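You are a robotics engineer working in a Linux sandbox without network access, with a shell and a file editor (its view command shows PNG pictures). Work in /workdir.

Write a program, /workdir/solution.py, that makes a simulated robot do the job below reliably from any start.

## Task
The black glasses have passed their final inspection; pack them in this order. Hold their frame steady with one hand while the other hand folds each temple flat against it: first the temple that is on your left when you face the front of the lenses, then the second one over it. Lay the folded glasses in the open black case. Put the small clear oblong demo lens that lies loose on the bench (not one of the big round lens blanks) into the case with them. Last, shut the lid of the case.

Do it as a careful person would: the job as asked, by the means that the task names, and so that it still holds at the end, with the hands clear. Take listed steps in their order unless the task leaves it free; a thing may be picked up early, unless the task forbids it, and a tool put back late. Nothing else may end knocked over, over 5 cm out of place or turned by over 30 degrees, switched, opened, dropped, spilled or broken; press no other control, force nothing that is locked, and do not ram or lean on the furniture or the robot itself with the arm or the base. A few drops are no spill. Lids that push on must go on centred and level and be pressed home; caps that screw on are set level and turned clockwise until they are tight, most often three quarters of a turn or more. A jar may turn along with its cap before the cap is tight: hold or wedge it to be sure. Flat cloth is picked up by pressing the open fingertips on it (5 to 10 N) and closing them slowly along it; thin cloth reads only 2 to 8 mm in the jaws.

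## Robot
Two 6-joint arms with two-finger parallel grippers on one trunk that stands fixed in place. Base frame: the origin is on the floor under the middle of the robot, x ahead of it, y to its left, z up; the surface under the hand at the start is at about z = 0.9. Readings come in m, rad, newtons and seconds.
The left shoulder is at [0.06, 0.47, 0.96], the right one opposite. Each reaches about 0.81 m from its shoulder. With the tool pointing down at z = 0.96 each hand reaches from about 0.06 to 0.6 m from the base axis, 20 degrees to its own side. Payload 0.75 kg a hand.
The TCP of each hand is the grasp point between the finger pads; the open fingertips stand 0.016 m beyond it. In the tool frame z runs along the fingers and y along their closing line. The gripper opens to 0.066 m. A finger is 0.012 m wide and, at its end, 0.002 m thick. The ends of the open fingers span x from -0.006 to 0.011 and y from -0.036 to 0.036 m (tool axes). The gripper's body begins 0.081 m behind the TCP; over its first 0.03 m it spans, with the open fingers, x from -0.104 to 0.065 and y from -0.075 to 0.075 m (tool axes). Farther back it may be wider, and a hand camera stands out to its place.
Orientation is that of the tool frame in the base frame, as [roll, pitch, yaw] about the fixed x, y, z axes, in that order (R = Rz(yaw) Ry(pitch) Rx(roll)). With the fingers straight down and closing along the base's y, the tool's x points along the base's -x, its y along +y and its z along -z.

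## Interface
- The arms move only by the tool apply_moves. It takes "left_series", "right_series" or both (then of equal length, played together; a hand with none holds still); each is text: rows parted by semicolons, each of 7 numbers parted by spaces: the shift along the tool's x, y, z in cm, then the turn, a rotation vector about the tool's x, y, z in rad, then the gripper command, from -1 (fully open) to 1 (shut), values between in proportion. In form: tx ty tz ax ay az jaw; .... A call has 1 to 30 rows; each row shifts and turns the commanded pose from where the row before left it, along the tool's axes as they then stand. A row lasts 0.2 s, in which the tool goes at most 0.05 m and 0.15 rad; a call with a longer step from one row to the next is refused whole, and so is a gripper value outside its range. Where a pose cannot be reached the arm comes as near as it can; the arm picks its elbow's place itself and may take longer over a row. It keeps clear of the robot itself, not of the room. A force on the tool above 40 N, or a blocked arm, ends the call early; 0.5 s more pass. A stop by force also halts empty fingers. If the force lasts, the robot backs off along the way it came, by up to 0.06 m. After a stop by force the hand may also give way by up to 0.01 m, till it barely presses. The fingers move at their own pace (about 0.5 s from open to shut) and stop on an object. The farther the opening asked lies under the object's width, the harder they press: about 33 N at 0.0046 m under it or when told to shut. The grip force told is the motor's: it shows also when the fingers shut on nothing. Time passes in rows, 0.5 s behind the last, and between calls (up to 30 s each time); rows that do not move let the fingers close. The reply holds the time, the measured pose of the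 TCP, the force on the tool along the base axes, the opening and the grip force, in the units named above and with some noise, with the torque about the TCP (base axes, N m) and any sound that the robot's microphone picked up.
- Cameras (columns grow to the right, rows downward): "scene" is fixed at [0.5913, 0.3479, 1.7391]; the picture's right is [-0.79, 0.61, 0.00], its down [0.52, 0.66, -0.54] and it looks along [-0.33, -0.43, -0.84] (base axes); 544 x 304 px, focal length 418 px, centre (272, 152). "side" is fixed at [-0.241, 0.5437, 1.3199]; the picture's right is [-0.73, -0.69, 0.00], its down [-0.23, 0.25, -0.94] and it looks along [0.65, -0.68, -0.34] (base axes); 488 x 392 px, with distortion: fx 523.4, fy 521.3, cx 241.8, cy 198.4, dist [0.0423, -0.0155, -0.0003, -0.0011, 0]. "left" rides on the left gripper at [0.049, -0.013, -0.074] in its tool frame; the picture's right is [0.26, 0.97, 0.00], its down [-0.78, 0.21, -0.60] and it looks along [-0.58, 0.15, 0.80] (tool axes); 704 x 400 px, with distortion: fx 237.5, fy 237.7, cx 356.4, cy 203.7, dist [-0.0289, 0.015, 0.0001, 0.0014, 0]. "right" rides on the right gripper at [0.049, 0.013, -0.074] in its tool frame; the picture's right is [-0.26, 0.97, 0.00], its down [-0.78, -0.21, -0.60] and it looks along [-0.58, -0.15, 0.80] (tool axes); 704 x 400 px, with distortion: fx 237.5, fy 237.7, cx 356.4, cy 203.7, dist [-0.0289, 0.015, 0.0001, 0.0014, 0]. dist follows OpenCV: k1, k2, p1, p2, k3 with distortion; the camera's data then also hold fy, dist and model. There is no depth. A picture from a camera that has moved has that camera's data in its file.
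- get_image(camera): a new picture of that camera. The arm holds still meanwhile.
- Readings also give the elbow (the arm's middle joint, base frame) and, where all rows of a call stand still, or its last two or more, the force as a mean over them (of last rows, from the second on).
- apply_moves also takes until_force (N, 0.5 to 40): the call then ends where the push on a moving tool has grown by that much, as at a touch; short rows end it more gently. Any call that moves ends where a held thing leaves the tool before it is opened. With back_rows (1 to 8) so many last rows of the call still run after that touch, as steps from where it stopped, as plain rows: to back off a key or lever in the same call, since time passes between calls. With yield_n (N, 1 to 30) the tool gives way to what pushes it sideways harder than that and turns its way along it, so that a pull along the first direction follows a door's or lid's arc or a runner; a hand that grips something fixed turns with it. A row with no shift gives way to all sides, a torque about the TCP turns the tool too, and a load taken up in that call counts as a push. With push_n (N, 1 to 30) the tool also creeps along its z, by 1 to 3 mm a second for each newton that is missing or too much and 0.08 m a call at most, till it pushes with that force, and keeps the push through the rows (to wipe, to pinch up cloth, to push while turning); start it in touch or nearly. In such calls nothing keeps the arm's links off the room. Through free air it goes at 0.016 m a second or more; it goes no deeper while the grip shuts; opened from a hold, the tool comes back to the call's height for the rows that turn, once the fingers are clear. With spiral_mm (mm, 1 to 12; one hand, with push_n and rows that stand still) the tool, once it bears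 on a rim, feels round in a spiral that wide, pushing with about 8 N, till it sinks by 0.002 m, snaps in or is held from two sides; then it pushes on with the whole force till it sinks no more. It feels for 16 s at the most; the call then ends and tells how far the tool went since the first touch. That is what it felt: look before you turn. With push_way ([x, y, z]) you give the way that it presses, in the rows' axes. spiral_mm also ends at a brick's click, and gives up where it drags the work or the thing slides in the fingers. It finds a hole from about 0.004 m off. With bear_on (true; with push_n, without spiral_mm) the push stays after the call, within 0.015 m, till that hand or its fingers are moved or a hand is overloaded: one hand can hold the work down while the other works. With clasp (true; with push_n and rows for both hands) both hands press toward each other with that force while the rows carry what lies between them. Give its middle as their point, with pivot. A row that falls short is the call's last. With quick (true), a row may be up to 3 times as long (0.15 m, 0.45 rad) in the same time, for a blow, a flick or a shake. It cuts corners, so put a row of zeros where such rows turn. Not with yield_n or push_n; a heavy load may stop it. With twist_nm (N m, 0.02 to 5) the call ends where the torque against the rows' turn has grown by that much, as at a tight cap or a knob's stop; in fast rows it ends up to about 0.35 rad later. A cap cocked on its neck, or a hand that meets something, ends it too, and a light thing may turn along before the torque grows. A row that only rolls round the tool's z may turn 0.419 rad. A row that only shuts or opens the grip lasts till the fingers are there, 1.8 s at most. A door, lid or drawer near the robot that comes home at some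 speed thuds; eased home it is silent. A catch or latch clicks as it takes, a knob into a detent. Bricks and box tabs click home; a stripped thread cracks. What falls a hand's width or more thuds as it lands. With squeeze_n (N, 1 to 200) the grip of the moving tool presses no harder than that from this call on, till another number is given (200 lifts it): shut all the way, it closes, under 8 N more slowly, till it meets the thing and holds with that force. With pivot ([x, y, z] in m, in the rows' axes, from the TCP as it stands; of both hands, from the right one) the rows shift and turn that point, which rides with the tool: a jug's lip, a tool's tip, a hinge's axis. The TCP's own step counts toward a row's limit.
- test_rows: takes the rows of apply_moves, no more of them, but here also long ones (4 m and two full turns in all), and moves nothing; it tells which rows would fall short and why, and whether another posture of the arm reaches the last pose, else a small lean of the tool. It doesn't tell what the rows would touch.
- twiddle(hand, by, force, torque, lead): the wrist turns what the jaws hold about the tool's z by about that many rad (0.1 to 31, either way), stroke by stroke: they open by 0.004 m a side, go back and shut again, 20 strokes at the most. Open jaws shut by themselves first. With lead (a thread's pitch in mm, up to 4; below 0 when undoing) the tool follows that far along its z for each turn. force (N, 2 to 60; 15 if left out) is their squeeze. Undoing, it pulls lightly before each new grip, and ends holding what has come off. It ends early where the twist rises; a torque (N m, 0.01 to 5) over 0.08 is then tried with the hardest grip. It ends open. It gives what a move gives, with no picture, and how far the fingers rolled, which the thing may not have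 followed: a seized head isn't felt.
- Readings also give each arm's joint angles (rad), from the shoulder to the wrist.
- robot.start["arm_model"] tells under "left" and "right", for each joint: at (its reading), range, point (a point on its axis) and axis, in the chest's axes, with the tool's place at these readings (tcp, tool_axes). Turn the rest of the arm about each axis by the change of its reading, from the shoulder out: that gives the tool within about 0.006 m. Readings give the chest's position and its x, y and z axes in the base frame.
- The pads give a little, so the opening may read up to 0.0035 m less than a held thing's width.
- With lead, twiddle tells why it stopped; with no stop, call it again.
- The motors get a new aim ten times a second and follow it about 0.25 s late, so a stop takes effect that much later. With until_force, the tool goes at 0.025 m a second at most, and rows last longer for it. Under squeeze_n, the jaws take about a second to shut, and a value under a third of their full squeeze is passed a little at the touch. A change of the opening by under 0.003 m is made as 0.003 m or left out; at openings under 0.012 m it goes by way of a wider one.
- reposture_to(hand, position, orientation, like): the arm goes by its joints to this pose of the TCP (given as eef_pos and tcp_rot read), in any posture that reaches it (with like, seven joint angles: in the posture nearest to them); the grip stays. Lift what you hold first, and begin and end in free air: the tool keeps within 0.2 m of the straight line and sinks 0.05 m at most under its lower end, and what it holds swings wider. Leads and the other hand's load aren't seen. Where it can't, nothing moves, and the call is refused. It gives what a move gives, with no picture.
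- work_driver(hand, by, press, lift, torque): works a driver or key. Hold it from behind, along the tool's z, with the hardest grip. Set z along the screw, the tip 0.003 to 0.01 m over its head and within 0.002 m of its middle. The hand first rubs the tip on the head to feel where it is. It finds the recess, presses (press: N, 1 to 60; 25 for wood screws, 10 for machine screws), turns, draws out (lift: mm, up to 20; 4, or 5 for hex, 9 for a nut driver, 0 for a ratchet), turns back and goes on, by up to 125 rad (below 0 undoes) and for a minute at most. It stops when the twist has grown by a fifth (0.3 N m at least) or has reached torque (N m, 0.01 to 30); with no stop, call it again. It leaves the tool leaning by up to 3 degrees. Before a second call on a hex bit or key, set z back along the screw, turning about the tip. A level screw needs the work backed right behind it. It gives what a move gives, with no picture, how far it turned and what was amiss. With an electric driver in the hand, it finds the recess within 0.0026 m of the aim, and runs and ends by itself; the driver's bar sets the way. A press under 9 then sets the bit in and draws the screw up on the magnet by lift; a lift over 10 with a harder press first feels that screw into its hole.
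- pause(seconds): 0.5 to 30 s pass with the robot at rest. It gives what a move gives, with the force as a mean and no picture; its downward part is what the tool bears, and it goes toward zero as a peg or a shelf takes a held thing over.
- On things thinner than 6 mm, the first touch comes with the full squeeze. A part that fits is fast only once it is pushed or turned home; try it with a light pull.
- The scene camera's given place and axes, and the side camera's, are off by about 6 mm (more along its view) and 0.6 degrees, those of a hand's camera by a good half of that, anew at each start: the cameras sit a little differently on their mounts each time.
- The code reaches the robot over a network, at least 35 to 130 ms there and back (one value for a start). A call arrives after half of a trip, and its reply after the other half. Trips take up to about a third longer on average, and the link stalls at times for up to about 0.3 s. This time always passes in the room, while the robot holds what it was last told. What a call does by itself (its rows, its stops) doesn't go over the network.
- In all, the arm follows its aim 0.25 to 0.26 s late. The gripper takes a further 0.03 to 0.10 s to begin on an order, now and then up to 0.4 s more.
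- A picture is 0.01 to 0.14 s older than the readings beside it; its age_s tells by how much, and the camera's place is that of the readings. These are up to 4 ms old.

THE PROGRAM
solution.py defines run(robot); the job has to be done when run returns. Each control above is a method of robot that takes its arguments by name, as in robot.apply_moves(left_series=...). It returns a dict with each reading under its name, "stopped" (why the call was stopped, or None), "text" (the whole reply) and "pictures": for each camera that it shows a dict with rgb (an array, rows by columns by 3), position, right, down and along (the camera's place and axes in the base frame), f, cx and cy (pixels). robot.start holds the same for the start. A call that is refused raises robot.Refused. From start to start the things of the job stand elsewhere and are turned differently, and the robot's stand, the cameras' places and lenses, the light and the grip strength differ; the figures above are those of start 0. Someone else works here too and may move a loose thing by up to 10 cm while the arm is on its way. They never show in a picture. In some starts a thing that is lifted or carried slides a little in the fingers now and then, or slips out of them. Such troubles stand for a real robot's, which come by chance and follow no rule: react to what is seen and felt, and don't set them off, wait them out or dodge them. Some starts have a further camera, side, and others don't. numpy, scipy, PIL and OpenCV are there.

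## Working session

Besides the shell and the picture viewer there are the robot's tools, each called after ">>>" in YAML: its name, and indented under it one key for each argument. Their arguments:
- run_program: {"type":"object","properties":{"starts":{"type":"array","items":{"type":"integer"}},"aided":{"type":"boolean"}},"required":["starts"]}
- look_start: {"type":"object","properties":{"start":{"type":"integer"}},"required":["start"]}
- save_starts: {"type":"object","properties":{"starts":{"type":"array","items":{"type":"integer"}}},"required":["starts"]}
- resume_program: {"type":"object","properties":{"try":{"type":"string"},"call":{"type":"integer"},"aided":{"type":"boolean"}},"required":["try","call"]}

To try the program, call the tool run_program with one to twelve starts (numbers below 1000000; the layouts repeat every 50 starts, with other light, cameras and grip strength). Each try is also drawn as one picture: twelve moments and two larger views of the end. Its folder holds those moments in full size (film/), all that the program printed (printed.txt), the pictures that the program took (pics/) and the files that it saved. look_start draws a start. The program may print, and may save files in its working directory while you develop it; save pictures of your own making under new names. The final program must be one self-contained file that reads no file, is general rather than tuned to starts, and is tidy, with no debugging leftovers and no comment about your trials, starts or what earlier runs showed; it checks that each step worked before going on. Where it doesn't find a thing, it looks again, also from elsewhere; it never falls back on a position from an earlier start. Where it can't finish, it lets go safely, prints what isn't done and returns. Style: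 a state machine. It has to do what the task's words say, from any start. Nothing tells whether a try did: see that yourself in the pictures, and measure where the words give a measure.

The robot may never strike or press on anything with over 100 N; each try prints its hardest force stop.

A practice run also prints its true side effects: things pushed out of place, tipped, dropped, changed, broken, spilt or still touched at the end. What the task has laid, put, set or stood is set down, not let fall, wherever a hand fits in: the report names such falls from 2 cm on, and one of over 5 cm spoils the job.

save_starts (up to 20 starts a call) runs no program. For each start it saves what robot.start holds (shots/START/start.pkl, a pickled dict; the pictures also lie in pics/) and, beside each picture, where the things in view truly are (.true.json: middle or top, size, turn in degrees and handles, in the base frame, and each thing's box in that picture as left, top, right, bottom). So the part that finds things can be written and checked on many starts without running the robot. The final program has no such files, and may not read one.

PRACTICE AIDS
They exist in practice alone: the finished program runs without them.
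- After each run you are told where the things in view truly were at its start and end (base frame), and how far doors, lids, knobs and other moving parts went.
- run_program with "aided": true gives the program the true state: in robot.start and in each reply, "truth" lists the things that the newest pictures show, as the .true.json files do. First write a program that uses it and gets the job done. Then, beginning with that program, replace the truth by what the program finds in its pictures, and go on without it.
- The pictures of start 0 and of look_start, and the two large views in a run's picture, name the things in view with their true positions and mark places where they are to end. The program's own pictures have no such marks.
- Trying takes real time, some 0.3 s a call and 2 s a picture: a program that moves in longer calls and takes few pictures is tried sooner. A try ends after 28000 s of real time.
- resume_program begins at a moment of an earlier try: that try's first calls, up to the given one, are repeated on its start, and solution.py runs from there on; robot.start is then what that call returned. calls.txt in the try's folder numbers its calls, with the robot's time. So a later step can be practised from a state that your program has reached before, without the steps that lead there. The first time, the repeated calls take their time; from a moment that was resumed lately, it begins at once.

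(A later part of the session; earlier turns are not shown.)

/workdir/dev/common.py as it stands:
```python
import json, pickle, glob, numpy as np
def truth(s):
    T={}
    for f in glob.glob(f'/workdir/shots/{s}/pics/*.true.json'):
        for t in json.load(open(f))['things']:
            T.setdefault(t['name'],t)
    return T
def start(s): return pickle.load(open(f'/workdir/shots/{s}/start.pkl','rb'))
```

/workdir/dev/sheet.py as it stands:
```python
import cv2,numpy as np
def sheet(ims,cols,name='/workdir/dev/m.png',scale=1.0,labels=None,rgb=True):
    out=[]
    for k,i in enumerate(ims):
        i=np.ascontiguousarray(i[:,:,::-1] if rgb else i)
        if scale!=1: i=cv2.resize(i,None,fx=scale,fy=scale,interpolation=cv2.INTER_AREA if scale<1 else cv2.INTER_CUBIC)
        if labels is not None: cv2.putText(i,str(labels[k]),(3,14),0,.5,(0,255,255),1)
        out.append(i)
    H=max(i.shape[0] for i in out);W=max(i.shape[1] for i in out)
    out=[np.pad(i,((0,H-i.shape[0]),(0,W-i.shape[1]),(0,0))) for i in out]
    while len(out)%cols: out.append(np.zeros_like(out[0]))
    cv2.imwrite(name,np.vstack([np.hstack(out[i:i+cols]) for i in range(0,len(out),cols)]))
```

```bash
cd /workdir/dev; grep -n "find_on_bench" -r parts; cat lib.py; cat v_02.py
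```

```text
parts/p7_skills.py:122:            thing = self.find_on_bench(last, place)
parts/p7_skills.py:138:    def find_on_bench(self, last, place):
import glob,pickle,os,sys
_src=''.join(open(f).read() for f in sorted(glob.glob('/workdir/dev/parts/p*.py')))
exec(compile(_src,'parts','exec'),globals())
from common import truth,start
from sheet import sheet
np.set_printoptions(precision=4,suppress=True,linewidth=200)
deg=np.degrees
def objT(t): return frame(rz(rad(t['yaw'])),t['centre'])
class Fake:
    def __init__(s,st): s.start=st
def load(run,cal=True):
    L=pickle.load(open(f'/workdir/runs/{run}/log.pkl','rb'));b=Body(Fake(L['start']));V=[]
    F={h:iter([f for f in sorted(glob.glob(f'/workdir/runs/{run}/pics/*_{h}.png'),key=lambda f:int(os.path.basename(f).split('_')[0])) if '/000_' not in f]) for h in('left','right')}
    for v in L['views']:
        a=b.left if v['side']=='left' else b.right;o=b.other(a)
        a.read,a.width,o.read,o.width=v['read'],v['width'],v['oread'],v['owidth']
        im=cv2.imread(next(F[v['side']]))[...,::-1]
        w=View(dict(v['pic'],rgb=im),a,o);w.n=v['n'];w.truth=v['truth'];V.append(w)
    if cal:
        f=glob.glob(f'/workdir/runs/{run}/state_24.pkl')
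        if f and cal!='new':
            for a,x in zip(b.arms,pickle.load(open(f[0],'rb'))['arms']): a.zero,a.mount=x['zero'],x['mount']
        else: calibrate(b.arms,V[:16])
        for v in V:v.place()
    return L,b,V
def old_views(s):
    V,x=pickle.load(open(f'/workdir/dev/V{s}.pkl','rb'));st=start(s);out=[]
    for v in V:
        h=v['h'] if isinstance(v['h'],str) else ('left','right')[v['h']]
        p=st['pictures'][h];w=View.__new__(View);w.rgb=np.ascontiguousarray(v['rgb']);w.focal=np.array([p['f'],p['fy']]);w.centre=np.array([p['cx'],p['cy']]);w.bend=np.array(p['dist'],float)
        w.pose=v['M'];w.hidden=v['mask']>0;w.layers={};w.arm=h;out.append(w)
    return out
def overlay(thing,v,scale=2,pad=25,color=True):
    P=thing.points();px=v.project(P);idx,n,half=thing.edges(v,px);ok=v.sees(P[idx]);im=cv2.resize(v.rgb,None,fx=scale,fy=scale,interpolation=cv2.INTER_CUBIC)
    if ok.sum()<3: return None
    hit=thing.feel(v,np.arange(-4,4.1,.5))[2][:,5:-5].max(1);q=(px[idx]+n*half[:,None])[ok]
    for p,h in zip(q,hit): cv2.circle(im,fixed((p+.5)*scale-.5).tolist(),10,(0,255,0) if h>.5 else (0,120,255),-1,shift=3)
    lo=np.maximum(q.min(0)-pad,0)*scale;hi=(q.max(0)+pad)*scale
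    return im[int(lo[1]):int(hi[1]),int(lo[0]):int(hi[0])]
def gallery(ims,cols=4,size=(400,280),labels=None,name='/workdir/dev/m.png'):
    out=[]
    for i in ims:
        if i is None or i.size==0: i=np.zeros((10,10,3),np.uint8)
        f=min(size[0]/i.shape[1],size[1]/i.shape[0]);i=cv2.resize(i,None,fx=f,fy=f,interpolation=cv2.INTER_AREA if f<1 else cv2.INTER_LINEAR)[:size[1],:size[0]]
        out.append(np.pad(i,((0,size[1]-i.shape[0]),(0,size[0]-i.shape[1]),(0,0))))
    sheet(out,cols,name=name,labels=labels)
def show(t,T=None):
    T=np.eye(4) if T is None else T
    return '%s rot %s ang %s sup %.2f n %d'%(((t.pose[:3,3]-T[:3,3])*1e3).round(1),deg(turn_of(t.pose[:3,:3]@T[:3,:3].T)).round(1),deg(t.angles).round(1),t.support,t.probes)
def runviews(run,cal):
    """views of a resumed run, calibrated by another run"""
    _,b,_=load(cal);Lg=pickle.load(open(f'/workdir/runs/{run}/log.pkl','rb'));V=[]
    F={h:iter([f for f in sorted(glob.glob(f'/workdir/runs/{run}/pics/*_{h}.png'),key=lambda f:int(os.path.basename(f).split('_')[0])) if '/000_' not in f][-sum(v['side']==h for v in Lg['views']):]) for h in('left','right')}
    for v in Lg['views']:
        a=b.left if v['side']=='left' else b.right;o=b.other(a)
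        a.read,a.width,o.read,o.width=v['read'],v['width'],v['oread'],v['owidth']
        w=View(dict(v['pic'],rgb=cv2.imread(next(F[v['side']]))[...,::-1]),a,o);w.n=v['n'];w.truth=v['truth'];V.append(w)
    return Lg,b,V
def full(thing,v,scale=1.0):
    """whole picture with the model drawn on it"""
    im=cv2.resize(v.rgb,None,fx=scale,fy=scale,interpolation=cv2.INTER_CUBIC).copy();P=thing.points();px=v.project(P);idx,n,half=thing.edges(v,px);ok=v.sees(P[idx])
    for p in px[v.depth(P)>.02]: cv2.circle(im,fixed((p+.5)*scale-.5).tolist(),6,(255,0,255),-1,shift=3)
    if ok.sum():
        hit=thing.feel(v,np.arange(-4,4.1,.5))[2][:,5:-5].max(1)
        for p,h in zip((px[idx]+n*half[:,None])[ok],hit): cv2.circle(im,fixed((p+.5)*scale-.5).tolist(),12,(0,255,0) if h>.5 else (0,120,255),-1,shift=3)
    return im
def fits(L,V,n,tag=None):
    f=[f for f in L['fits'] if f[0]==n and tag in(None,f[1])][-1];t=globals()[f[2]](f[3],f[4]);W=[v for v in V if v.n in f[5]]
    return t,[v.from_frame(v.tool) for v in W] if f[1]=='load' else W
_spy=open('/workdir/dev/spy.py').read();exec(_spy[_spy.index('def _G('):_spy.index('for _s in State:')],globals())
def state(run,n=24): return restore(pickle.load(open(f'/workdir/runs/{run}/state_{n}.pkl','rb')),None)
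def roommap(P,scale=5):
    h=P.room.height;im=cv2.applyColorMap((np.clip(h/.32,0,1)*255).astype(np.uint8),cv2.COLORMAP_JET)[...,::-1].copy();im[h==0]=230
    im=cv2.resize(im,None,fx=scale,fy=scale,interpolation=cv2.INTER_NEAREST)
    for t in P.things.values():
        for p in t.points(): cv2.circle(im,(int(((p[1]-Room.YS[0])/.01+.5)*scale),int(((p[0]-Room.XS[0])/.01+.5)*scale)),1,(0,0,0),-1)
    return im[::-1,::-1][10*scale:65*scale,15*scale:125*scale]
from lib import *
L,b,V=load('051_start3002');job=restore(pickle.load(open('/workdir/runs/051_start3002/state_170.pkl','rb')),None)
l=job.plan.missing[Lens];W=[v for v in V if v.n>170]
print([(v.n,v.arm.side[0],'%.2f/%d'%(lambda t:(t.support,t.probes))(l.fit([v],l.RESTING,6))) for v in W])
ims=[]
for v in W[:16]:
    p=v.project(l.middle()[None])[0].astype(int);im=np.pad(v.rgb,((400,400),(400,400),(0,0)));p=np.clip(p,-300,[1000,700])+400
    ims.append(im[p[1]-50:p[1]+50,p[0]-75:p[0]+75])
gallery(ims,8,(200,134),[str(v.n) for v in W[:16]])
```

```bash
cd /workdir/dev; cat parts/p7_skills.py
```

```text
# ---------------------------------------------------------------- what the hands do

# Where the left hand looks from at first, mirrored for the right one:
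# x, y, z, yaw, pitch, roll and the fingers' opening.
SURVEY = [(0.26, 0.09, 1.10, 40, -20, -20, WIDEST), (0.27, 0.07, 1.08, 70, 0, -40, 0.0),
          (0.25, 0.30, 1.07, 40, -10, -40, WIDEST), (0.36, 0.25, 1.14, 50, -20, -40, WIDEST),
          (0.25, 0.30, 1.07, 0, -20, -10, 0.0), (0.32, 0.20, 1.05, -30, 10, 10, WIDEST),
          (0.37, 0.12, 1.10, -50, -10, -10, WIDEST), (0.28, 0.25, 1.09, -110, -10, 30, 0.0)]


class Hands:
    """The robot's skills. Each checks its own outcome, and raises Setback where that is not right."""

    def __init__(self, body):
        self.body = body
        self.plan = None
        self.tracked = False  # whether the latest look bore a thing's place out
        self.checked = True   # whether the case has been looked into since a thing was laid in it
        self.shut = False     # whether the lid has been heard to catch and seen to be down
        self.exits = {}       # by arm: the pose that leads away from what it is at
        self.lifted = set()   # the kinds that have been in a hand, and so may have fallen
        self.unsure = set()   # the kinds that are taken to lie in the case, but do not show clearly there
        self.stayed = collections.Counter()  # by kind: how often a lost thing turned up in its old place
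        self.vain_searches = 0

    # ---- getting about

    def nearest(self, place):
        return self.body.left if place[1] > -0.02 else self.body.right

    def travel(self, arm, joints, opening=WIDEST):
        self.draw_back(arm)
        load = self.plan.held.get(arm)
        if load is None:
            arm.opening = opening
        path = self.plan.space(arm, max(arm.width, arm.opening), load=load).route(joints)
        self.body.follow({arm: path}, rest=2)

    def draw_back(self, arm):
        if arm in self.exits:
            self.body.glide(arm, [self.exits.pop(arm)], step=0.012)

    def park(self, arm):
        if np.abs(arm.joints - self.plan.home(arm)).max() > 0.05:
            self.travel(arm, self.plan.home(arm))

    # ---- seeing

    def survey(self):
        """Look the bench over with both hands, calibrate, and find the things."""
        views = []
        for x, y, z, yaw, pitch, roll, opening in SURVEY:
            pose = frame(rx(rad(roll)) @ ry(rad(pitch)) @ rz(rad(yaw)) @ DOWN, [x, y, z])
            paths = {}
            for arm, goal in zip(self.body.arms, (pose, MIRROR @ pose @ MIRROR)):
                arm.opening = opening
                paths[arm] = arm.swing(arm.joints, arm.solve(goal), 0.04, 0.13)
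            self.body.follow(paths, rest=2)
            views += [self.body.look(arm) for arm in self.body.arms]
        if calibrate(self.body.arms, views) < 100:
            raise Setback("the pictures of the bench do not agree")
        self.plan = Planner(self.body, Room(views))
        for kind in (Case, Glasses, Lens):
            shapes = kind(np.eye(4), kind.AS_FOUND).shapes()
            thing = search(shapes, views, (0.42, 0.0), (0.26, 0.5), 20, others=self.plan.things.values())
            if thing.seen:
                self.plan.note(thing)
            else:
                self.plan.missing[kind] = thing
        self.plan.room.leave_out(self.plan.things.values())

    def look_round(self, arm, points, count):
        other = self.body.other(arm)
        if other not in self.plan.held:
            self.park(other)
        views = []
        for joints in self.plan.viewpoints(arm, points, count):
            self.travel(arm, joints)
            views.append(self.body.look(arm))
        return views

    def lose(self, thing, why):
        self.plan.things.pop(type(thing), None)
        self.plan.packed.pop(type(thing), None)
        self.plan.missing[type(thing)] = thing
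        raise Setback(f"lost track of the {thing.NAME}: {why}")

    def track(self, kind, views):
        """Fit a thing anew; the newest view has to show it where it was."""
        before = self.plan.things[kind]
        thing = before.fit(views, kind.RESTING)
        newest = thing.placed(thing.pose).judge(views[-1:])
        hard_to_see = self.stayed[kind] > 1
        if not newest.seen:
            moved = search(before.shapes(), views[-1:], before.pose[:2, 3], 0.12)
            if moved.seen and moved.merit > newest.merit + 10 and moved.off(thing) > 0.01:
                self.lose(moved, "seen elsewhere")
            covered = kind is Case and self.plan.room.bare_share(views[-1], before.points()) < 0.13
            if newest.probes > 40 and not (newest.glimpsed or covered or hard_to_see):
                self.lose(before, "not seen in place")
        self.tracked = thing.seen or hard_to_see
        if thing.seen:
            self.plan.note(thing)
        return self.plan.things[kind]

    def inspect(self, arm, kind, count):
        views = self.look_round(arm, self.plan.things[kind].points(), count)
        if not views:
            raise Blocked(f"there is no clear view of the {kind.NAME}")
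        self.track(kind, views)
        return views

    def find(self, kind):
        """Look for a thing where it was last, and then all over the bench and in the case."""
        plan, last = self.plan, self.plan.missing[kind]
        case, fallen = plan.things.get(Case), None
        grid = floor_plan(plan.room.edge + np.array([0.08, 0.22]), np.arange(-0.4, 0.41, 0.16), BENCH)
        places = sorted(grid.reshape(-1, 3), key=lambda place: norm(place - last.middle()))
        for place in [np.append(last.middle()[:2], BENCH)] + places:
            thing = self.find_on_bench(last, place)
            if not fallen and case and kind in self.lifted and norm(case.middle() - place) < 0.15:
                if not (thing.seen and thing.merit > 80):
                    fallen = self.find_at_case(last)
                    thing = best([thing, fallen]) if fallen.support > 1.2 * kind.CONVINCING else thing
            if thing.seen:
                return self.found(thing)
            if last.glimpsed and plan.in_case(last):  # it was laid in the case, and does not lie beside it
                fallen = last
                break
        if not (fallen and fallen.glimpsed and plan.in_case(fallen)):
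            self.vain_searches += 1
            raise Setback(f"the {kind.NAME} cannot be found")
        self.found(fallen)
        self.unsure.add(kind)

    def find_on_bench(self, last, place):
        """The best fit of a lost thing near a place; a doubtful one is looked at again."""
        square = floor_plan([-0.08, 0.08], [-0.08, 0.08], 0).reshape(-1, 3)
        views = self.look_round(self.nearest(place), place + square, 3)
        case, unseen = self.plan.things.get(Case), last.placed(last.pose)
        if not views:
            return unseen
        thing = search(last.shapes(any_way=True), views, place[:2], 0.15, others=[case] if case else [])
        if thing.seen and thing.merit < 80:
            views = self.look_round(self.nearest(thing.middle()), thing.points(), 3)
            thing = thing.fit(views, thing.RESTING, 8) if views else thing
        return thing if thing.merit > 25 else unseen

    def find_at_case(self, last):
        """The best fit of a thing that may have fallen into the case; the glasses may also lie across it."""
        views, case = self.inspect(self.body.left, Case, 3), self.plan.things[Case]
        return search(last.perches(), views, case.pose[:2, 3], 0.075, 4, last.PACKED,
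                      inside=case if type(last) is Lens else None)

    def found(self, thing):
        plan = self.plan
        self.unsure.discard(type(thing))
        self.stayed[type(thing)] += thing.off(plan.missing.pop(type(thing))) < 0.006
        (plan.note_packed if plan.in_case(thing) else plan.note)(thing)

    def refit_load(self, arm, view):
        """Measure how the held thing sits in the fingers; returns whether it has slid."""
        load, view = self.plan.held[arm], view.from_frame(view.tool)
        if arm.width < 0.8 * self.plan.grips[arm].widths[0]:
            self.slipped(arm)
        firm = best(load.fit([view], spread, 20) for spread in load.FIRM)
        slid = load.slid(view, load.SLID)
        if slid.seen and slid.merit > load.DOUBT * max(firm.merit, 0) + 2:
            self.plan.held[arm] = slid
        return self.plan.held[arm] is slid

    def slipped(self, arm):
        thing = self.plan.in_hand(arm)
        del self.plan.held[arm]
        self.lose(thing, "slipped out of the fingers")

    # ---- taking up and setting down

    def close_in(self, arm, aim, measure, opening=WIDEST, drop=None):
        """Go to the last stop before the pose that aim() gives, measuring on the way."""
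        self.travel(arm, arm.solve(self.plan.way_in(arm, aim(), drop)[0]), opening)
        views = [self.body.look(arm)]
        measure(views)
        for _ in range(3):
            stop = self.plan.way_in(arm, aim(), drop)[1]
            self.body.glide(arm, [stop], within=0.002)
            views.append(self.body.look(arm))
            measure(views)
            if apart(stop, self.plan.way_in(arm, aim(), drop)[1])[0] < 0.006:
                break
        self.exits[arm] = self.plan.way_in(arm, aim(), drop)[1]
        return aim()

    def bear_down(self, arm, pose, press):
        """Aim ever farther below a pose till the fingertips are felt to bear on something; returns that aim."""
        self.body.glide(arm, [backed(pose, 0.008)], step=0.008, within=0.002)
        for depth in press * np.array([1, 1.7, 2.4, 3.1]):
            self.body.glide(arm, [shifted(pose, -depth * UP)], step=0.005, free=False)
            if arm.upthrust > 11:
                break
        return shifted(pose, -depth * UP)

    def grasp(self, arm, grip):
        for squeeze in grip.squeezes:
            self.body.jaws(arm, 0.0, squeeze)
        if grip.press:  # the bench brakes the fingers
            self.body.glide(arm, [shifted(arm.pose, 2 * grip.press * UP)])
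        width = arm.width
        if not grip.widths[0] < width < grip.widths[1]:
            self.body.jaws(arm, grip.opening)
            raise Setback(f"the grip has missed: the fingers stopped {width * 1000:.0f} mm apart")

    def pick(self, arm, kind, grip):
        plan = self.plan
        self.park(self.body.other(arm))
        plan.handicap(arm, grip.pose, 1)
        pose = self.close_in(arm, lambda: plan.things[kind].pose @ grip.pose,
                             lambda views: self.track(kind, views), grip.opening)
        if not self.tracked:
            self.lose(plan.things[kind], "not made out from close by")
        if grip.press:
            self.bear_down(arm, pose, grip.press)
        else:
            self.body.glide(arm, [pose], step=0.008, within=0.002)
        self.grasp(arm, grip)
        plan.held[arm] = plan.things.pop(kind).placed(inverse(grip.pose))
        plan.grips[arm] = grip
        self.lifted.add(kind)
        aside, self.exits[arm] = plan.lift(arm)
        if apart(aside, arm.pose)[0] > 0.005:
            self.body.glide(arm, [shifted(arm.pose, 0.006 * UP), aside], step=0.008)
        self.draw_back(arm)
        self.refit_load(arm, self.body.look(arm))
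        plan.handicap(arm, grip.pose, -1)

    def drag(self, shift, arm, touch):
        """Slide the lens over the bench under the shut fingertips, and see where it has got to."""
        plan = self.plan
        self.park(self.body.other(arm))
        plan.handicap(arm, touch, 1)
        pose = self.close_in(arm, lambda: plan.things[Lens].pose @ touch, lambda views: self.track(Lens, views), 0.0)
        pressed = shifted(self.bear_down(arm, pose, 0.002), -0.006 * UP)
        try:
            self.body.glide(arm, [pressed, shifted(pressed, shift)], step=0.006, free=False)
        finally:
            self.exits[arm] = arm.in_reach(backed(arm.pose, 0.03))
        self.draw_back(arm)
        before = plan.things[Lens]
        lens = search(before.shapes(), [self.body.look(arm)], (before.middle() + shift / 2)[:2], norm(shift) / 2 + 0.02)
        if not lens.seen:
            self.lose(before, "not seen after it was slid")
        plan.note(lens)

    def put(self, arm, place, measure, press, opening, drop=None):
        """Set the held thing down with the pose that place() gives, and return it as it then lies."""
        plan = self.plan

        def measure_both(views):
            self.refit_load(arm, views[-1])
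            measure(views)

        pose = self.close_in(arm, lambda: place() @ inverse(plan.held[arm].pose), measure_both, drop=drop)
        self.body.glide(arm, [shifted(pose, 0.008 * UP)], step=0.008, within=0.002)
        self.body.glide(arm, [shifted(pose, -press * UP)], step=0.004, free=False)
        thing = plan.in_hand(arm)
        self.body.jaws(arm, opening)
        del plan.held[arm]
        return thing

    def set_down(self, arm, spot):
        self.plan.handicap(arm, spot.pose, 1)
        self.plan.note(self.put(arm, lambda: spot.pose, lambda views: None, 0.002, self.plan.grips[arm].opening))
        self.draw_back(arm)
        self.track(type(spot), [self.body.look(arm)])

    def stow(self, arm, berth, drop):
        """Lay what an arm holds in the case."""
        plan = self.plan
        kind = type(plan.held[arm])
        plan.handicap(arm, berth, 1)
        plan.note_packed(self.put(arm, lambda: plan.things[Case].pose @ berth, lambda views: self.track(Case, views),
                                  0.0015, 0.018 if kind is Glasses else WIDEST, drop))
        self.checked = False
        self.draw_back(arm)

    def check_packed(self, arm):
        """See that the things in the case lie in it."""
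        plan = self.plan
        views = self.inspect(arm, Case, 3)
        self.checked = True
        for kind in list(plan.packed):
            thing = plan.things[kind].settle(views, kind.PACKED, 8 if kind is Glasses else 40)
            if not (thing.seen and plan.things[Case].holds(thing)):
                self.lose(thing, "not seen in the case")
            plan.note_packed(thing)
            self.unsure.discard(kind)

    # ---- folding

    def temple_angle(self, holder, temple):
        """Measure a temple's angle with the camera of the hand that holds the glasses."""
        view = self.body.look(holder)
        load, view = self.plan.held[holder], view.from_frame(view.tool)
        angle = load.swung(temple, 0).fit([view], load.HELD, 20).temple_shown(view, temple)
        self.plan.held[holder] = load.swung(temple, angle)
        return angle

    def sight_load(self, holder, temple):
        """Check the held glasses with the other hand's camera; returns how far that hand's reckoning is off."""
        load = self.plan.held[holder]
        view = self.body.look(self.body.other(holder)).from_frame(holder.pose)
        seen = load.slid(view, Glasses.SIGHTED)
        if not seen.seen:
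            return np.eye(4)
        slide = turn_of(seen.pose @ inverse(load.pose))[1]
        if abs(slide) > rad(5):
            view = self.body.look(holder)
            self.plan.held[holder] = load.turned(slide).fit([view.from_frame(view.tool)], Glasses.SHIFTED, 20)
            raise Setback("the glasses have turned in the fingers")
        self.plan.held[holder] = load.swung(temple, seen.temple_shown(view, temple))
        return holder.pose @ seen.pose @ inverse(holder.pose @ load.pose)

    def fold(self, holder, temple):
        """Sweep a temple round with the free hand's shut fingers until it is seen to lie flat."""
        body, plan = self.body, self.plan
        arm = body.other(holder)
        slant = plan.slant(holder, holder.joints, plan.held[holder], temple, -0.006)[0]
        if slant is None:
            raise Setback("the free hand cannot reach the temple")
        start, offset = SWEEP[0], np.eye(4)

        def push(angle):
            return offset @ plan.in_hand(holder).pose @ temple_push(temple, angle, slant)

        self.travel(arm, arm.solve(backed(push(start), 0.05)), 0.0)
        offset = self.sight_load(holder, temple)
        if plan.held[holder].folded(temple):
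            return
        self.exits[arm] = backed(push(start), 0.05)
        body.glide(arm, [push(start)], within=0.002)
        aim, reached = FOLDED[temple] - rad(10), 0.0
        for _ in range(5):
            self.exits[arm] = shifted(push(aim), 0.04 * plan.in_hand(holder).pose[:3, 1])
            body.glide(arm, [push(angle) for angle in np.linspace(start, aim, int((aim - start) / 0.1) + 2)[1:]],
                       free=False)
            before, reached = reached, self.temple_angle(holder, temple) or aim  # the fingers may hide it
            short = FOLDED[temple] - reached
            if not rad(0.7) < short < rad(30) or reached - before < 0.4 * (aim - start):
                break
            start, aim = aim, aim + max(short, rad(3))
        self.draw_back(arm)
        self.temple_angle(holder, temple)
        if not plan.held[holder].folded(temple):
            raise Setback("the temple does not lie flat")

    # ---- the lid

    def measure_lid(self):
        """Measure the lid's angle, and the case's place with it."""
        case = self.plan.things[Case]
        views = self.look_round(self.body.left, case.points(), 3)
        if not views:
            raise Blocked("there is no clear view of the case")
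        seen = best(case.bent([angle]).settle(views, Case.PUSHED, 4) for angle in np.linspace(0, Case.OPEN, 12))
        seen = seen.weighed(views)
        if not seen.seen:
            self.lose(case, "not seen in place")
        self.shut = self.body.clicked and seen.angles[0] < rad(35)
        self.plan.note(seen.bent([0.0]) if self.shut else seen)

    def turn_lid(self, grip, goal):
        """Take the lid by its edge and bring it to an angle, with the case on its bottom."""
        arm, plan = self.body.left, self.plan
        self.park(self.body.right)
        plan.handicap(arm, grip.pose, 1)

        def way():
            case = plan.things[Case]
            return [lid @ grip.pose for lid in case.lid_frames(case.standing(*goal), 10)]

        self.close_in(arm, lambda: way()[0], lambda views: self.track(Case, views), grip.opening)
        self.body.glide(arm, way()[:1], step=0.008, within=0.002)
        self.grasp(arm, grip)
        try:
            self.body.glide(arm, way()[1:], step=0.008, free=False)
            plan.note(plan.things[Case].standing(*goal))
        finally:
            self.exits[arm] = arm.in_reach(backed(arm.pose, 0.045))
            self.body.jaws(arm, grip.opening)
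        self.draw_back(arm)

    def push(self, sweep):
        """Take the shut fingers through a sweep on the case."""
        arm = self.body.left
        self.park(self.body.right)
        axes = self.plan.push_axes(sweep)
        self.close_in(arm, lambda: sweep(axes)[2], lambda views: self.track(Case, views), 0.0, 0.04)
        self.body.glide(arm, sweep(axes)[2:3], step=0.01, within=0.002)
        try:
            self.body.glide(arm, sweep(axes)[3:], step=0.008, free=False)
        finally:
            self.exits[arm] = arm.in_reach(shifted(arm.pose, 0.04 * UP))
        self.draw_back(arm)
```

```bash
cd /workdir/dev; cat parts/p5_things.py
```

```text
# ---------------------------------------------------------------- the things, and fitting them to pictures

class Thing:
    """A known shape with a pose and hinge angles. In the pictures, its cue is lower than around it."""

    PEAKS = 1  # how many times the usual number of likely places a search tries

    def __init__(self, pose, angles=()):
        self.pose, self.angles = pose, np.array(angles, float)
        self.support, self.probes = 0.0, 0

    @property
    def merit(self):
        return (self.support - 0.2) * self.probes

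    @property
    def seen(self):
        return self.support > self.CONVINCING and self.probes > 30

    @property
    def glimpsed(self):
        return self.support > 0.6 * self.CONVINCING and self.probes > 30

    @property
    def ready(self):
        """Whether it can go into the case as it is."""
        return True

    def points(self):
        return carry(self.pose, self.shape())

    def middle(self):
        return self.points().mean(0)

    def off(self, other):
        """How far this outline lies from another one."""
        return np.percentile(cKDTree(other.points()).query(self.points())[0], 90)

    def shapes(self, any_way=False):
        """The ways that it is likely to lie on the bench, or else all that it can."""
        return [self.lying(np.eye(3), BENCH)]

    def perches(self):
        """The ways that it can lie once it has fallen into or onto the case."""
        return [self.lying(rx(tilt), BENCH + rise) for tilt, rise in itertools.product(self.TILTS, self.RISES)]

    def wires(self):
        """The points that show as lines."""
        return self.points()

    @classmethod
    def lines(cls, view):
        """How much each pixel looks like a line of this thing."""
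        cue = cv2.GaussianBlur(cls.cue(view).astype(np.float32), (0, 0), 0.7)
        dip = cv2.morphologyEx(cue, cv2.MORPH_BLACKHAT, np.ones((cls.LINE, cls.LINE), np.uint8))
        return cls.strength(dip, cue + dip)

    @classmethod
    def strength(cls, step, around):
        """From 0 to 1: how clear an edge a step in the cue makes; less will do in the shade."""
        return np.minimum(step / np.minimum(cls.CONTRAST, 0.3 * np.abs(around) + 5), 1)

    def changed(self, by):
        """A copy that is shifted, turned about its middle and bent at its hinges."""
        pose = frame(turn(by[3:6]) @ self.pose[:3, :3], self.pose[:3, 3] + by[:3])
        return type(self)(pose, self.angles + by[6:])

    def placed(self, pose):
        return type(self)(pose, self.angles)

    def bent(self, angles):
        return type(self)(self.pose, angles)

    def lying(self, axes, level):
        """A copy with these axes that rests on a surface, over the origin."""
        lowest = (self.shape() @ axes[2]).min() - self.SKIN
        return self.placed(frame(axes, [0, 0, level - lowest]))

    def wire_edges(self, view, pixels, strands, girth):
        """Both edges of thin parts: point numbers, outward normals, half widths in pixels."""
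        index = np.concatenate(strands)
        along = unit(np.vstack([np.gradient(pixels[strand], axis=0) for strand in strands]))
        normal = along[:, ::-1] * [1, -1]
        across = normal @ view.pose[:3, :2].T @ self.pose[:3, :3]
        half = norm(across * girth, axis=1) * view.focal[0] / np.maximum(view.depth(self.points()[index]), 0.02)
        return np.tile(index, 2), np.vstack([normal, -normal]), np.tile(half, 2)

    def feel(self, view, shifts):
        """For the shape's edges in view: how well the picture shows an edge at each sideways shift."""
        points = self.points()
        pixels = view.project(points)
        index, normal, half = self.edges(view, pixels)
        seen = view.sees(points[index])
        index, normal, half = index[seen], normal[seen], half[seen, None]

        def profile(offset):
            at = pixels[index, None] + normal[:, None] * (shifts + offset)[..., None]
            return sample(view.layer(self.cue), at)

        inner = np.where(half > 0, np.maximum(half - 1.3, 0), -1.3)
        around = profile(half + 1.3)
        step = np.maximum(np.nan_to_num(around - profile(inner)), 0)
        crest = (step / (ndimage.maximum_filter1d(step, 9, axis=1) + 1e-6)) ** 4
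        return index, normal, self.strength(step, np.nan_to_num(around)) ** 2 * crest

    def settle(self, views, spread, tries):
        """The best of several fits, begun from poses scattered within the spread."""
        scatter = np.random.default_rng(0).normal(size=(tries, len(spread))) * np.sign(np.arange(tries))[:, None]
        return best(self.changed(by * spread).fit(views, spread, 10) for by in scatter)

    def turned(self, angle):
        """Of a held thing: a copy that has turned about the fingers' closing line."""
        return self.placed(frame(ry(angle)) @ self.pose)

    def slid(self, view, spread):
        """Of a held thing: the best fit, however it may have turned in the fingers."""
        return best(self.turned(angle).fit([view], spread, 20) for angle in self.SLIDES)

    def weighed(self, views):
        """The best of this fit and of those that it could be mistaken for."""
        return self

    def judge(self, views):
        """Count the edges that are in view, and the share that the pictures bear out beyond chance."""
        edges = np.vstack([self.feel(view, np.arange(-8, 8.1, 0.5))[2] for view in views])
        inside, on, outside = (edges[:, first:first + 7].max(1).sum() for first in (2, 13, 24))
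        self.support, self.probes = (on - min(inside, outside)) / (len(edges) + 5), len(edges)
        return self

    def fit(self, views, spread, reach=14):
        """The thing moved, within a spread for each freedom, until its edges lie on those pictured."""
        spread = np.array(spread, float)
        by = np.zeros(len(spread))
        for span in (reach, max(reach / 2, 5), 4):
            shifts = np.arange(-span, span + 0.1, 0.5)
            now = self.changed(by)
            nudged = np.array([self.changed(by + nudge).points() for nudge in np.diag(spread * 0.01)])
            slopes, edges = [], []
            for view in views:
                index, normal, edge = now.feel(view, shifts)
                moved = view.project(nudged[:, index]) - view.project(now.points()[index])
                slopes.append((moved * normal).sum(2).T / 0.01)
                edges.append(edge)
            slopes, edges = np.vstack(slopes), np.vstack(edges)
            step = np.zeros(len(spread))
            for blur in np.geomspace(span / 2, span / 6, 14):
                pull = edges * np.exp(-0.5 * ((shifts - (slopes @ step)[:, None]) / blur) ** 2)
                total = pull.sum(1) + 1e-9
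                weighted = slopes.T * (total / (total + 0.6) / (1.5 + 0.5 * blur ** 2))
                step = np.linalg.solve(weighted @ slopes + np.eye(len(spread)),
                                       weighted @ (pull @ shifts / total) - by / spread)
            by = by + step * spread
        return self.changed(by).judge(views)


def mirrored(points):
    return points * [-1, 1, 1]


class Glasses(Thing):
    """x runs along the front, y toward the temples' ends, z away from the brow line."""

    NAME, CONTRAST, LINE, CONVINCING, SKIN = "glasses", 40, 17, 0.42, 0.002
    RESTING = [0.006, 0.006, 0.003, 0.02, 0.02, 0.08, 0.01, 0.01]
    PACKED = [0.005, 0.005, 0.003, 0.06, 0.06, 0.08, 0.003, 0.003]
    HELD = [0.0004, 0.001, 0.0004, 0.015, 0.005, 0.015, 0.02, 0.02]  # these four in the tool's axes
    SLID = [0.004, 0.001, 0.005, 0.015, 0.08, 0.015, 0.01, 0.01]
    SHIFTED = [0.003, 0.001, 0.003, 0.015, 0.005, 0.015, 0.01, 0.01]
    SIGHTED = [0.005, 0.005, 0.005, 0.02, 0.08, 0.02, 0.02, 0.02]
    FIRM, SLIDES, DOUBT = (HELD, SHIFTED), rad(np.arange(-64, 65, 8)), 1.8  # the holding hand sees it edge-on
    TILTS, RISES = rad([0, 30, -30, 60, -60, 90, -90, 180]), (0.004, 0.02)
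    AS_FOUND, FOLDED = [0, 0], rad([89, 85])  # the second temple comes to rest on the first
    RIM = curve([[9.7, -10.6], [12.2, 1.4], [15.8, 12.4], [25.4, 17.0], [39.4, 16.7], [55.5, 15.5],
                 [62.7, 6.9], [65.4, -5.8], [64.0, -14.2], [49.6, -16.5], [35.2, -15.9], [18.5, -15.6]], 32, True)
    RIM = np.column_stack([RIM[:, 0], 1.642 * RIM[:, 0] ** 2 + 0.0135 * RIM[:, 1] - 0.0066, RIM[:, 1]])
    BRIDGE = np.array([[x, -0.0065, -0.0122] for x in (-0.004, 0, 0.004)])
    TEMPLE = curve([[70.0, 5.9, -12.4], [71.4, 30.4, -12.9], [72.4, 54.5, -13.5], [72.3, 81.1, -14.2],
                    [70.0, 103.5, -13.8], [68.0, 115.3, -9.9], [65.3, 130.1, -2.4], [62.7, 143.1, 5.2]], 24)
    HINGE = np.array([0.067, 0.0055, -0.013])
    STRANDS = np.split(np.arange(115), [32, 64, 67, 91])
    LINKS = np.concatenate([strand[:-1] for strand in STRANDS])
    GIRTH = np.array([[2.45, 2.4, 2.45]] * 64 + [[5.5, 2.4, 5.5]] * 3
                     + 2 * [[2.4, 2.4, height] for height in (5.2, 4.0, 3.5) for _ in range(8)]) / 1000

    @staticmethod
    def cue(view):
        return 2.0 * view.rgb[..., 1] - view.rgb[..., 0]

    @property
    def ready(self):
        return self.folded(0) and self.folded(1)

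    def folded(self, temple):
        return self.angles[temple] > self.FOLDED[temple] - rad(5)

    def swung(self, temple, angle):
        return self.bent(np.where(np.arange(2) == temple, angle, self.angles))

    def darkness(self, view):
        """For each point: how clearly its wire stands out from both sides; NaN where that is not in view."""
        points = self.points()
        pixels = view.project(points)
        index, normal, half = self.edges(view, pixels)

        def mean(offsets):
            return sample(view.layer(self.cue), pixels[index, None] + normal[:, None] * offsets[..., None]).mean(1)

        inside, beside = mean(half[:, None] * np.linspace(-0.6, 0.6, 5)), mean(1.3 * half[:, None] + [2, 3, 4])
        sides = np.where(view.sees(points[index]), self.strength(np.maximum(beside - inside, 0), beside), np.nan)
        least = np.full(len(points), np.nan)
        np.fmin.at(least, index, sides)
        return least

    def temple_shown(self, view, temple):
        """The angle of a temple that a view bears out best; 0 where it does not show the temple."""
        shifts, strand = np.arange(-4, 4.1, 0.5), self.STRANDS[3 + temple]

        def gain(angle):
            swung = self.swung(temple, angle)
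            index, _, edges = swung.feel(view, shifts)
            sharp = (edges * np.exp(-0.5 * (shifts / 2.5) ** 2)).max(1)[np.isin(index, strand)]
            return (sharp - 0.3).sum() / 2 + np.nansum(swung.darkness(view)[strand] - 0.3)

        angle = max(np.arange(0, self.FOLDED[temple] + 0.005, rad(0.5)), key=gain)
        return angle if gain(angle) > 2.5 else 0.0

    def shape(self):
        first, second = (carry(about(rz(angle), self.HINGE), self.TEMPLE) for angle in self.angles)
        return np.vstack([mirrored(self.RIM), self.RIM, self.BRIDGE, mirrored(first), second])

    def edges(self, view, pixels):
        """The edges of the wires, where they do not run into one another."""
        index, normal, half = self.wire_edges(view, pixels, self.STRANDS, self.GIRTH)
        beside = pixels[index] + normal * (half[:, None] + 2)
        first, run = pixels[self.LINKS], pixels[self.LINKS + 1] - pixels[self.LINKS]
        along = np.clip(((beside[:, None] - first) * run).sum(2) / ((run ** 2).sum(1) + 1e-9), 0, 1)
        free = (norm(beside[:, None] - first - along[..., None] * run, axis=2) > half[self.LINKS] + 0.5).all(1)
        return index[free], normal[free], half[free]


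class Lens(Thing):
    """The demo lens; only its pale edge shows. x runs along it."""

    NAME, CONTRAST, LINE, CONVINCING, SKIN = "demo lens", 12, 7, 0.37, 0.0025
    RESTING = [0.005, 0.005, 0.002, 0.015, 0.015, 0.15]
    PACKED = [0.006, 0.006, 0.005, 0.3, 0.3, 0.2]
    FIRM = [[0.0002, 0.0002, 0.0002, 0.01, 0.01, 0.01]]
    SLID = [0.006, 0.002, 0.003, 0.1, 0.3, 0.2]
    SLIDES, DOUBT, PEAKS = [0.0], 1.15, 4
    TILTS, RISES = rad([0, 25]), (0.004, 0.014, 0.024, 0.034)
    AS_FOUND = []
    HALF = [[25.3, 0, 0], [24.3, 9.1, 0], [13.6, 15.3, 0], [0, 15.7, 0], [-13.6, 15.3, 0], [-24.3, 9.1, 0]]
    EDGE = curve(HALF + [[-x, -y, z] for x, y, z in HALF], 40, True)

    @staticmethod
    def cue(view):
        return view.rgb[..., 0] - 2.0 * view.rgb[..., 2]

    def shape(self):
        return self.EDGE

    def edges(self, view, pixels):
        """None where it is seen edge-on, for then any straight line would pass for it."""
        facing = abs(self.pose[:3, 2] @ unit(view.pose[:3, 3] - self.pose[:3, 3])) > 0.2
        return [column[:None if facing else 0]
                for column in self.wire_edges(view, pixels, [np.arange(len(self.EDGE))], 0.0007)]


class Case(Thing):
    """Two shells. x runs along them, y toward the hinge; the origin is halfway up the lower one."""

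    NAME, CONTRAST, LINE, CONVINCING, SKIN = "case", 30, 17, 0.4, 0.0
    RESTING = [0.006, 0.006, 0.003, 0.015, 0.015, 0.08, 0.04]
    HALF = [[24.4, -34.5], [45.7, -35.7], [64.4, -32.4], [79.5, -23.5], [85, -11.1], [85.5, 1], [83.7, 12.9],
            [75, 24], [59.4, 30.9], [40.4, 33.8]]
    RIM = curve([[0, -32.6]] + HALF + [[0, 34.6]] + [[-x, y] for x, y in HALF[::-1]], 56, True)
    FLAP = (RIM[:, 1] > 0) & (np.abs(RIM[:, 0]) < 0.042)  # the lining covers the rim at the hinge
    HINGE = np.array([0, 0.038, 0.015])
    FLOOR, OPEN = -0.012, rad(138)
    AS_FOUND = [OPEN]
    PUSHED = [0.01, 0.01, 0.0005, 0.005, 0.005, 0.12, 0.06]
    # Rings of each shell: height from the rim, and the share of the rim's length and width.
    BASE = [(0, 1, 1), (-0.005, 1.01, 1.03), (-0.016, 1.005, 0.99), (-0.026, 0.945, 0.9), (-0.03, 0.85, 0.6)]
    LID = [(0, 1, 1.01), (0.0065, 1, 1.01), (0.014, 0.96, 0.94), (0.017, 0.82, 0.66), (0.0185, 0.5, 0.3)]
    TOP = floor_plan(np.linspace(-0.055, 0.055, 9), np.linspace(-0.016, 0.016, 5), 0.033).reshape(-1, 3)
    cue = staticmethod(green)

    def shell(self, rings):
        return np.vstack([np.column_stack([self.RIM * [x, y], np.full(len(self.RIM), self.HINGE[2] + z)])
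                          for z, x, y in rings])

    def shape(self):
        return np.vstack([self.shell(self.BASE), carry(about(rx(-self.angles[0]), self.HINGE), self.shell(self.LID))])

    def shapes(self, any_way=False):
        tipped = self.bent([self.OPEN]).lying(rx(self.OPEN - np.pi), BENCH)
        angles = np.linspace(0, self.OPEN, 7) if any_way else self.angles
        return [self.bent([angle]).lying(np.eye(3), BENCH) for angle in angles] + [tipped]

    def judge(self, views):
        """A lid that is down hides the grey lining, so its top has to show black in every view."""
        super().judge(views)
        if self.angles[0] < rad(25):
            top = carry(self.pose @ about(rx(-self.angles[0]), self.HINGE), self.TOP)
            for view in views:
                shades = sample(view.layer(green), view.project(top[view.sees(top)]))
                if len(shades) > 20 and np.percentile(shades, 65) > 0.39 * view.brightness:
                    self.support = 0.0
        return self

    def weighed(self, views):
        """The lower shell looks alike from both ends, and by itself it looks like a shut case."""
        ways = [best(Case(self.pose @ frame(rz(spin)), [angle]).judge(views) for angle in angles)
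                for spin, angles in itertools.product((0, np.pi), np.linspace(0, self.OPEN, 48).reshape(4, -1))]
        return best([self] + [way.fit(views, self.RESTING, reach) for way in ways for reach in (8, 14)])

    @property
    def tipped(self):
        return self.pose[2, 2] < np.cos(rad(15))

    def standing(self, angle, shift=0.0):
        """The case rolled onto its bottom and shifted along its y, with the lid at an angle."""
        heel = np.array([0, 0.028, self.FLOOR])
        stood = self.bent([0.0]).lying(rz(heading(self.pose)), self.points()[:, 2].min()).pose
        by = carry(self.pose, heel) - carry(stood, heel - [0, shift, 0])
        return Case(shifted(stood, by * [1, 1, 0]), [angle])

    def lid_frames(self, goal, count):
        """The frames of the lid on its way to where it is on another case."""
        return [between(self.pose, goal.pose, share) @ about(rx(-angle), self.HINGE) for share, angle in
                zip(np.linspace(0, 1, count), np.linspace(self.angles[0], goal.angles[0], count))]

    def holds(self, thing):
        """Whether a thing lies within the lower shell, low enough for the lid to shut."""
        inside = carry(inverse(self.pose), thing.points())
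        rim = self.RIM.astype(np.float32)
        out = max(-cv2.pointPolygonTest(rim, (x, y), True) for x, y, _ in inside)
        return out < 0.004 and inside[:, 2].max() < self.HINGE[2] + 0.017

    def wires(self):
        return self.points().reshape(2, -1, 3)[:, :len(self.RIM)].reshape(-1, 3)

    def edges(self, view, pixels):
        """The outline of the two shells, and the inner edge of each rim that the camera looks into."""
        points = self.points()
        shells = np.split(np.arange(len(points)), 2)
        rims = [shell[:len(self.RIM)] for shell in shells]
        shells = [shell[view.depth(points[shell]) > 0.02] for shell in shells]
        found = [(np.zeros(0, int), np.zeros((0, 2)), np.zeros(0))]
        if min(map(len, shells)) < 60:
            return found[0]
        hulls = [shell[cv2.convexHull(pixels[shell].astype(np.float32), returnPoints=False)[:, 0]] for shell in shells]
        for own, other, rim, shell in zip(hulls, hulls[::-1], rims, shells):
            def outward(loop):
                normal = unit(np.roll(pixels[loop], -1, 0) - np.roll(pixels[loop], 1, 0))[:, ::-1] * [1, -1]
                return normal * np.sign((normal * (pixels[loop] - pixels[loop].mean(0))).sum())

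            def beyond(loop):
                cover = pixels[other].astype(np.float32)
                return np.array([-cv2.pointPolygonTest(cover, tuple(p), True) for p in pixels[loop]])

            shown = beyond(own) > 0
            found.append((own[shown], outward(own)[shown], np.zeros(shown.sum())))
            middle = points[rim].mean(0)
            if unit(middle - points[shell].mean(0)) @ unit(view.pose[:3, 3] - middle) > 0.35:
                half = 0.0012 * view.focal[0] / np.maximum(view.depth(points[rim]), 0.02)
                shown = (beyond(rim) > 2) & ~self.FLAP
                found.append((rim[shown], -outward(rim)[shown], half[shown]))
        return [np.concatenate(column) for column in zip(*found)]


def best(things):
    return max(things, key=lambda thing: thing.merit)


def search(shapes, views, middle, reach, count=5, spread=None, others=(), inside=None):
    """The best fit of these shapes, which stand over the origin, within reach of a place.

    It lies off the other things, and inside a case if one is given.
    """
    cell, rung = 0.003, 0.004
    xs, ys = (np.arange(at - far, at + far, cell) for at, far in zip(middle, np.broadcast_to(reach, 2)))
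    rim = int(0.17 / cell)
    slices, peaks = {}, []

    def evidence(height):
        if height not in slices:
            plan = floor_plan(xs[0] + cell * np.arange(-rim, len(xs) + rim),
                              ys[0] + cell * np.arange(-rim, len(ys) + rim), height * rung)
            seen = np.array([np.where(view.depth(plan) > 0.02,
                                      sample(view.layer(shapes[0].lines), view.project(plan)), np.nan)
                             for view in views])
            mean = (np.nansum(seen, 0) / (np.isfinite(seen).sum(0) + 1)).astype(np.float32)
            slices[height] = cv2.GaussianBlur(mean, (0, 0), 0.7) - cv2.GaussianBlur(mean, (0, 0), 3)
        return slices[height]

    yaws = np.arange(72) * np.pi / 36
    taken = ground_gap(floor_plan(xs, ys, BENCH), others) < 0.01
    for shape in shapes:
        score = np.zeros((len(yaws), len(xs), len(ys)), np.float32)
        for layer, yaw in zip(score, yaws):
            cells = np.round(shape.wires() @ rz(yaw).T / [cell, cell, rung]).astype(int) + [rim, rim, 0]
            for i, j, height in cells:
                layer += evidence(height)[i:i + len(xs), j:j + len(ys)]
        score -= 1000 * taken
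        tops = np.argwhere(score == ndimage.maximum_filter(score, 7, mode=("wrap", "nearest", "nearest")))
        for k, i, j in tops[np.argsort(-score[tuple(tops.T)])[:count * shape.PEAKS]]:
            peaks.append(shape.placed(frame(rz(yaws[k]), [xs[i], ys[j], 0]) @ shape.pose))

    def rank(fit):
        thing, height = fit
        if thing.probes <= 30 or inside and not inside.holds(thing):
            return -np.inf
        resting = np.exp(-((thing.pose[2, 3] - height) / 0.018) ** 2)
        return (thing.support * resting - thing.CONVINCING) * np.sqrt(thing.probes)

    fits = [(thing.fit(views, spread or thing.RESTING, 8), thing.pose[2, 3]) for thing in peaks]
    return max(fits, key=rank)[0].weighed(views)
```

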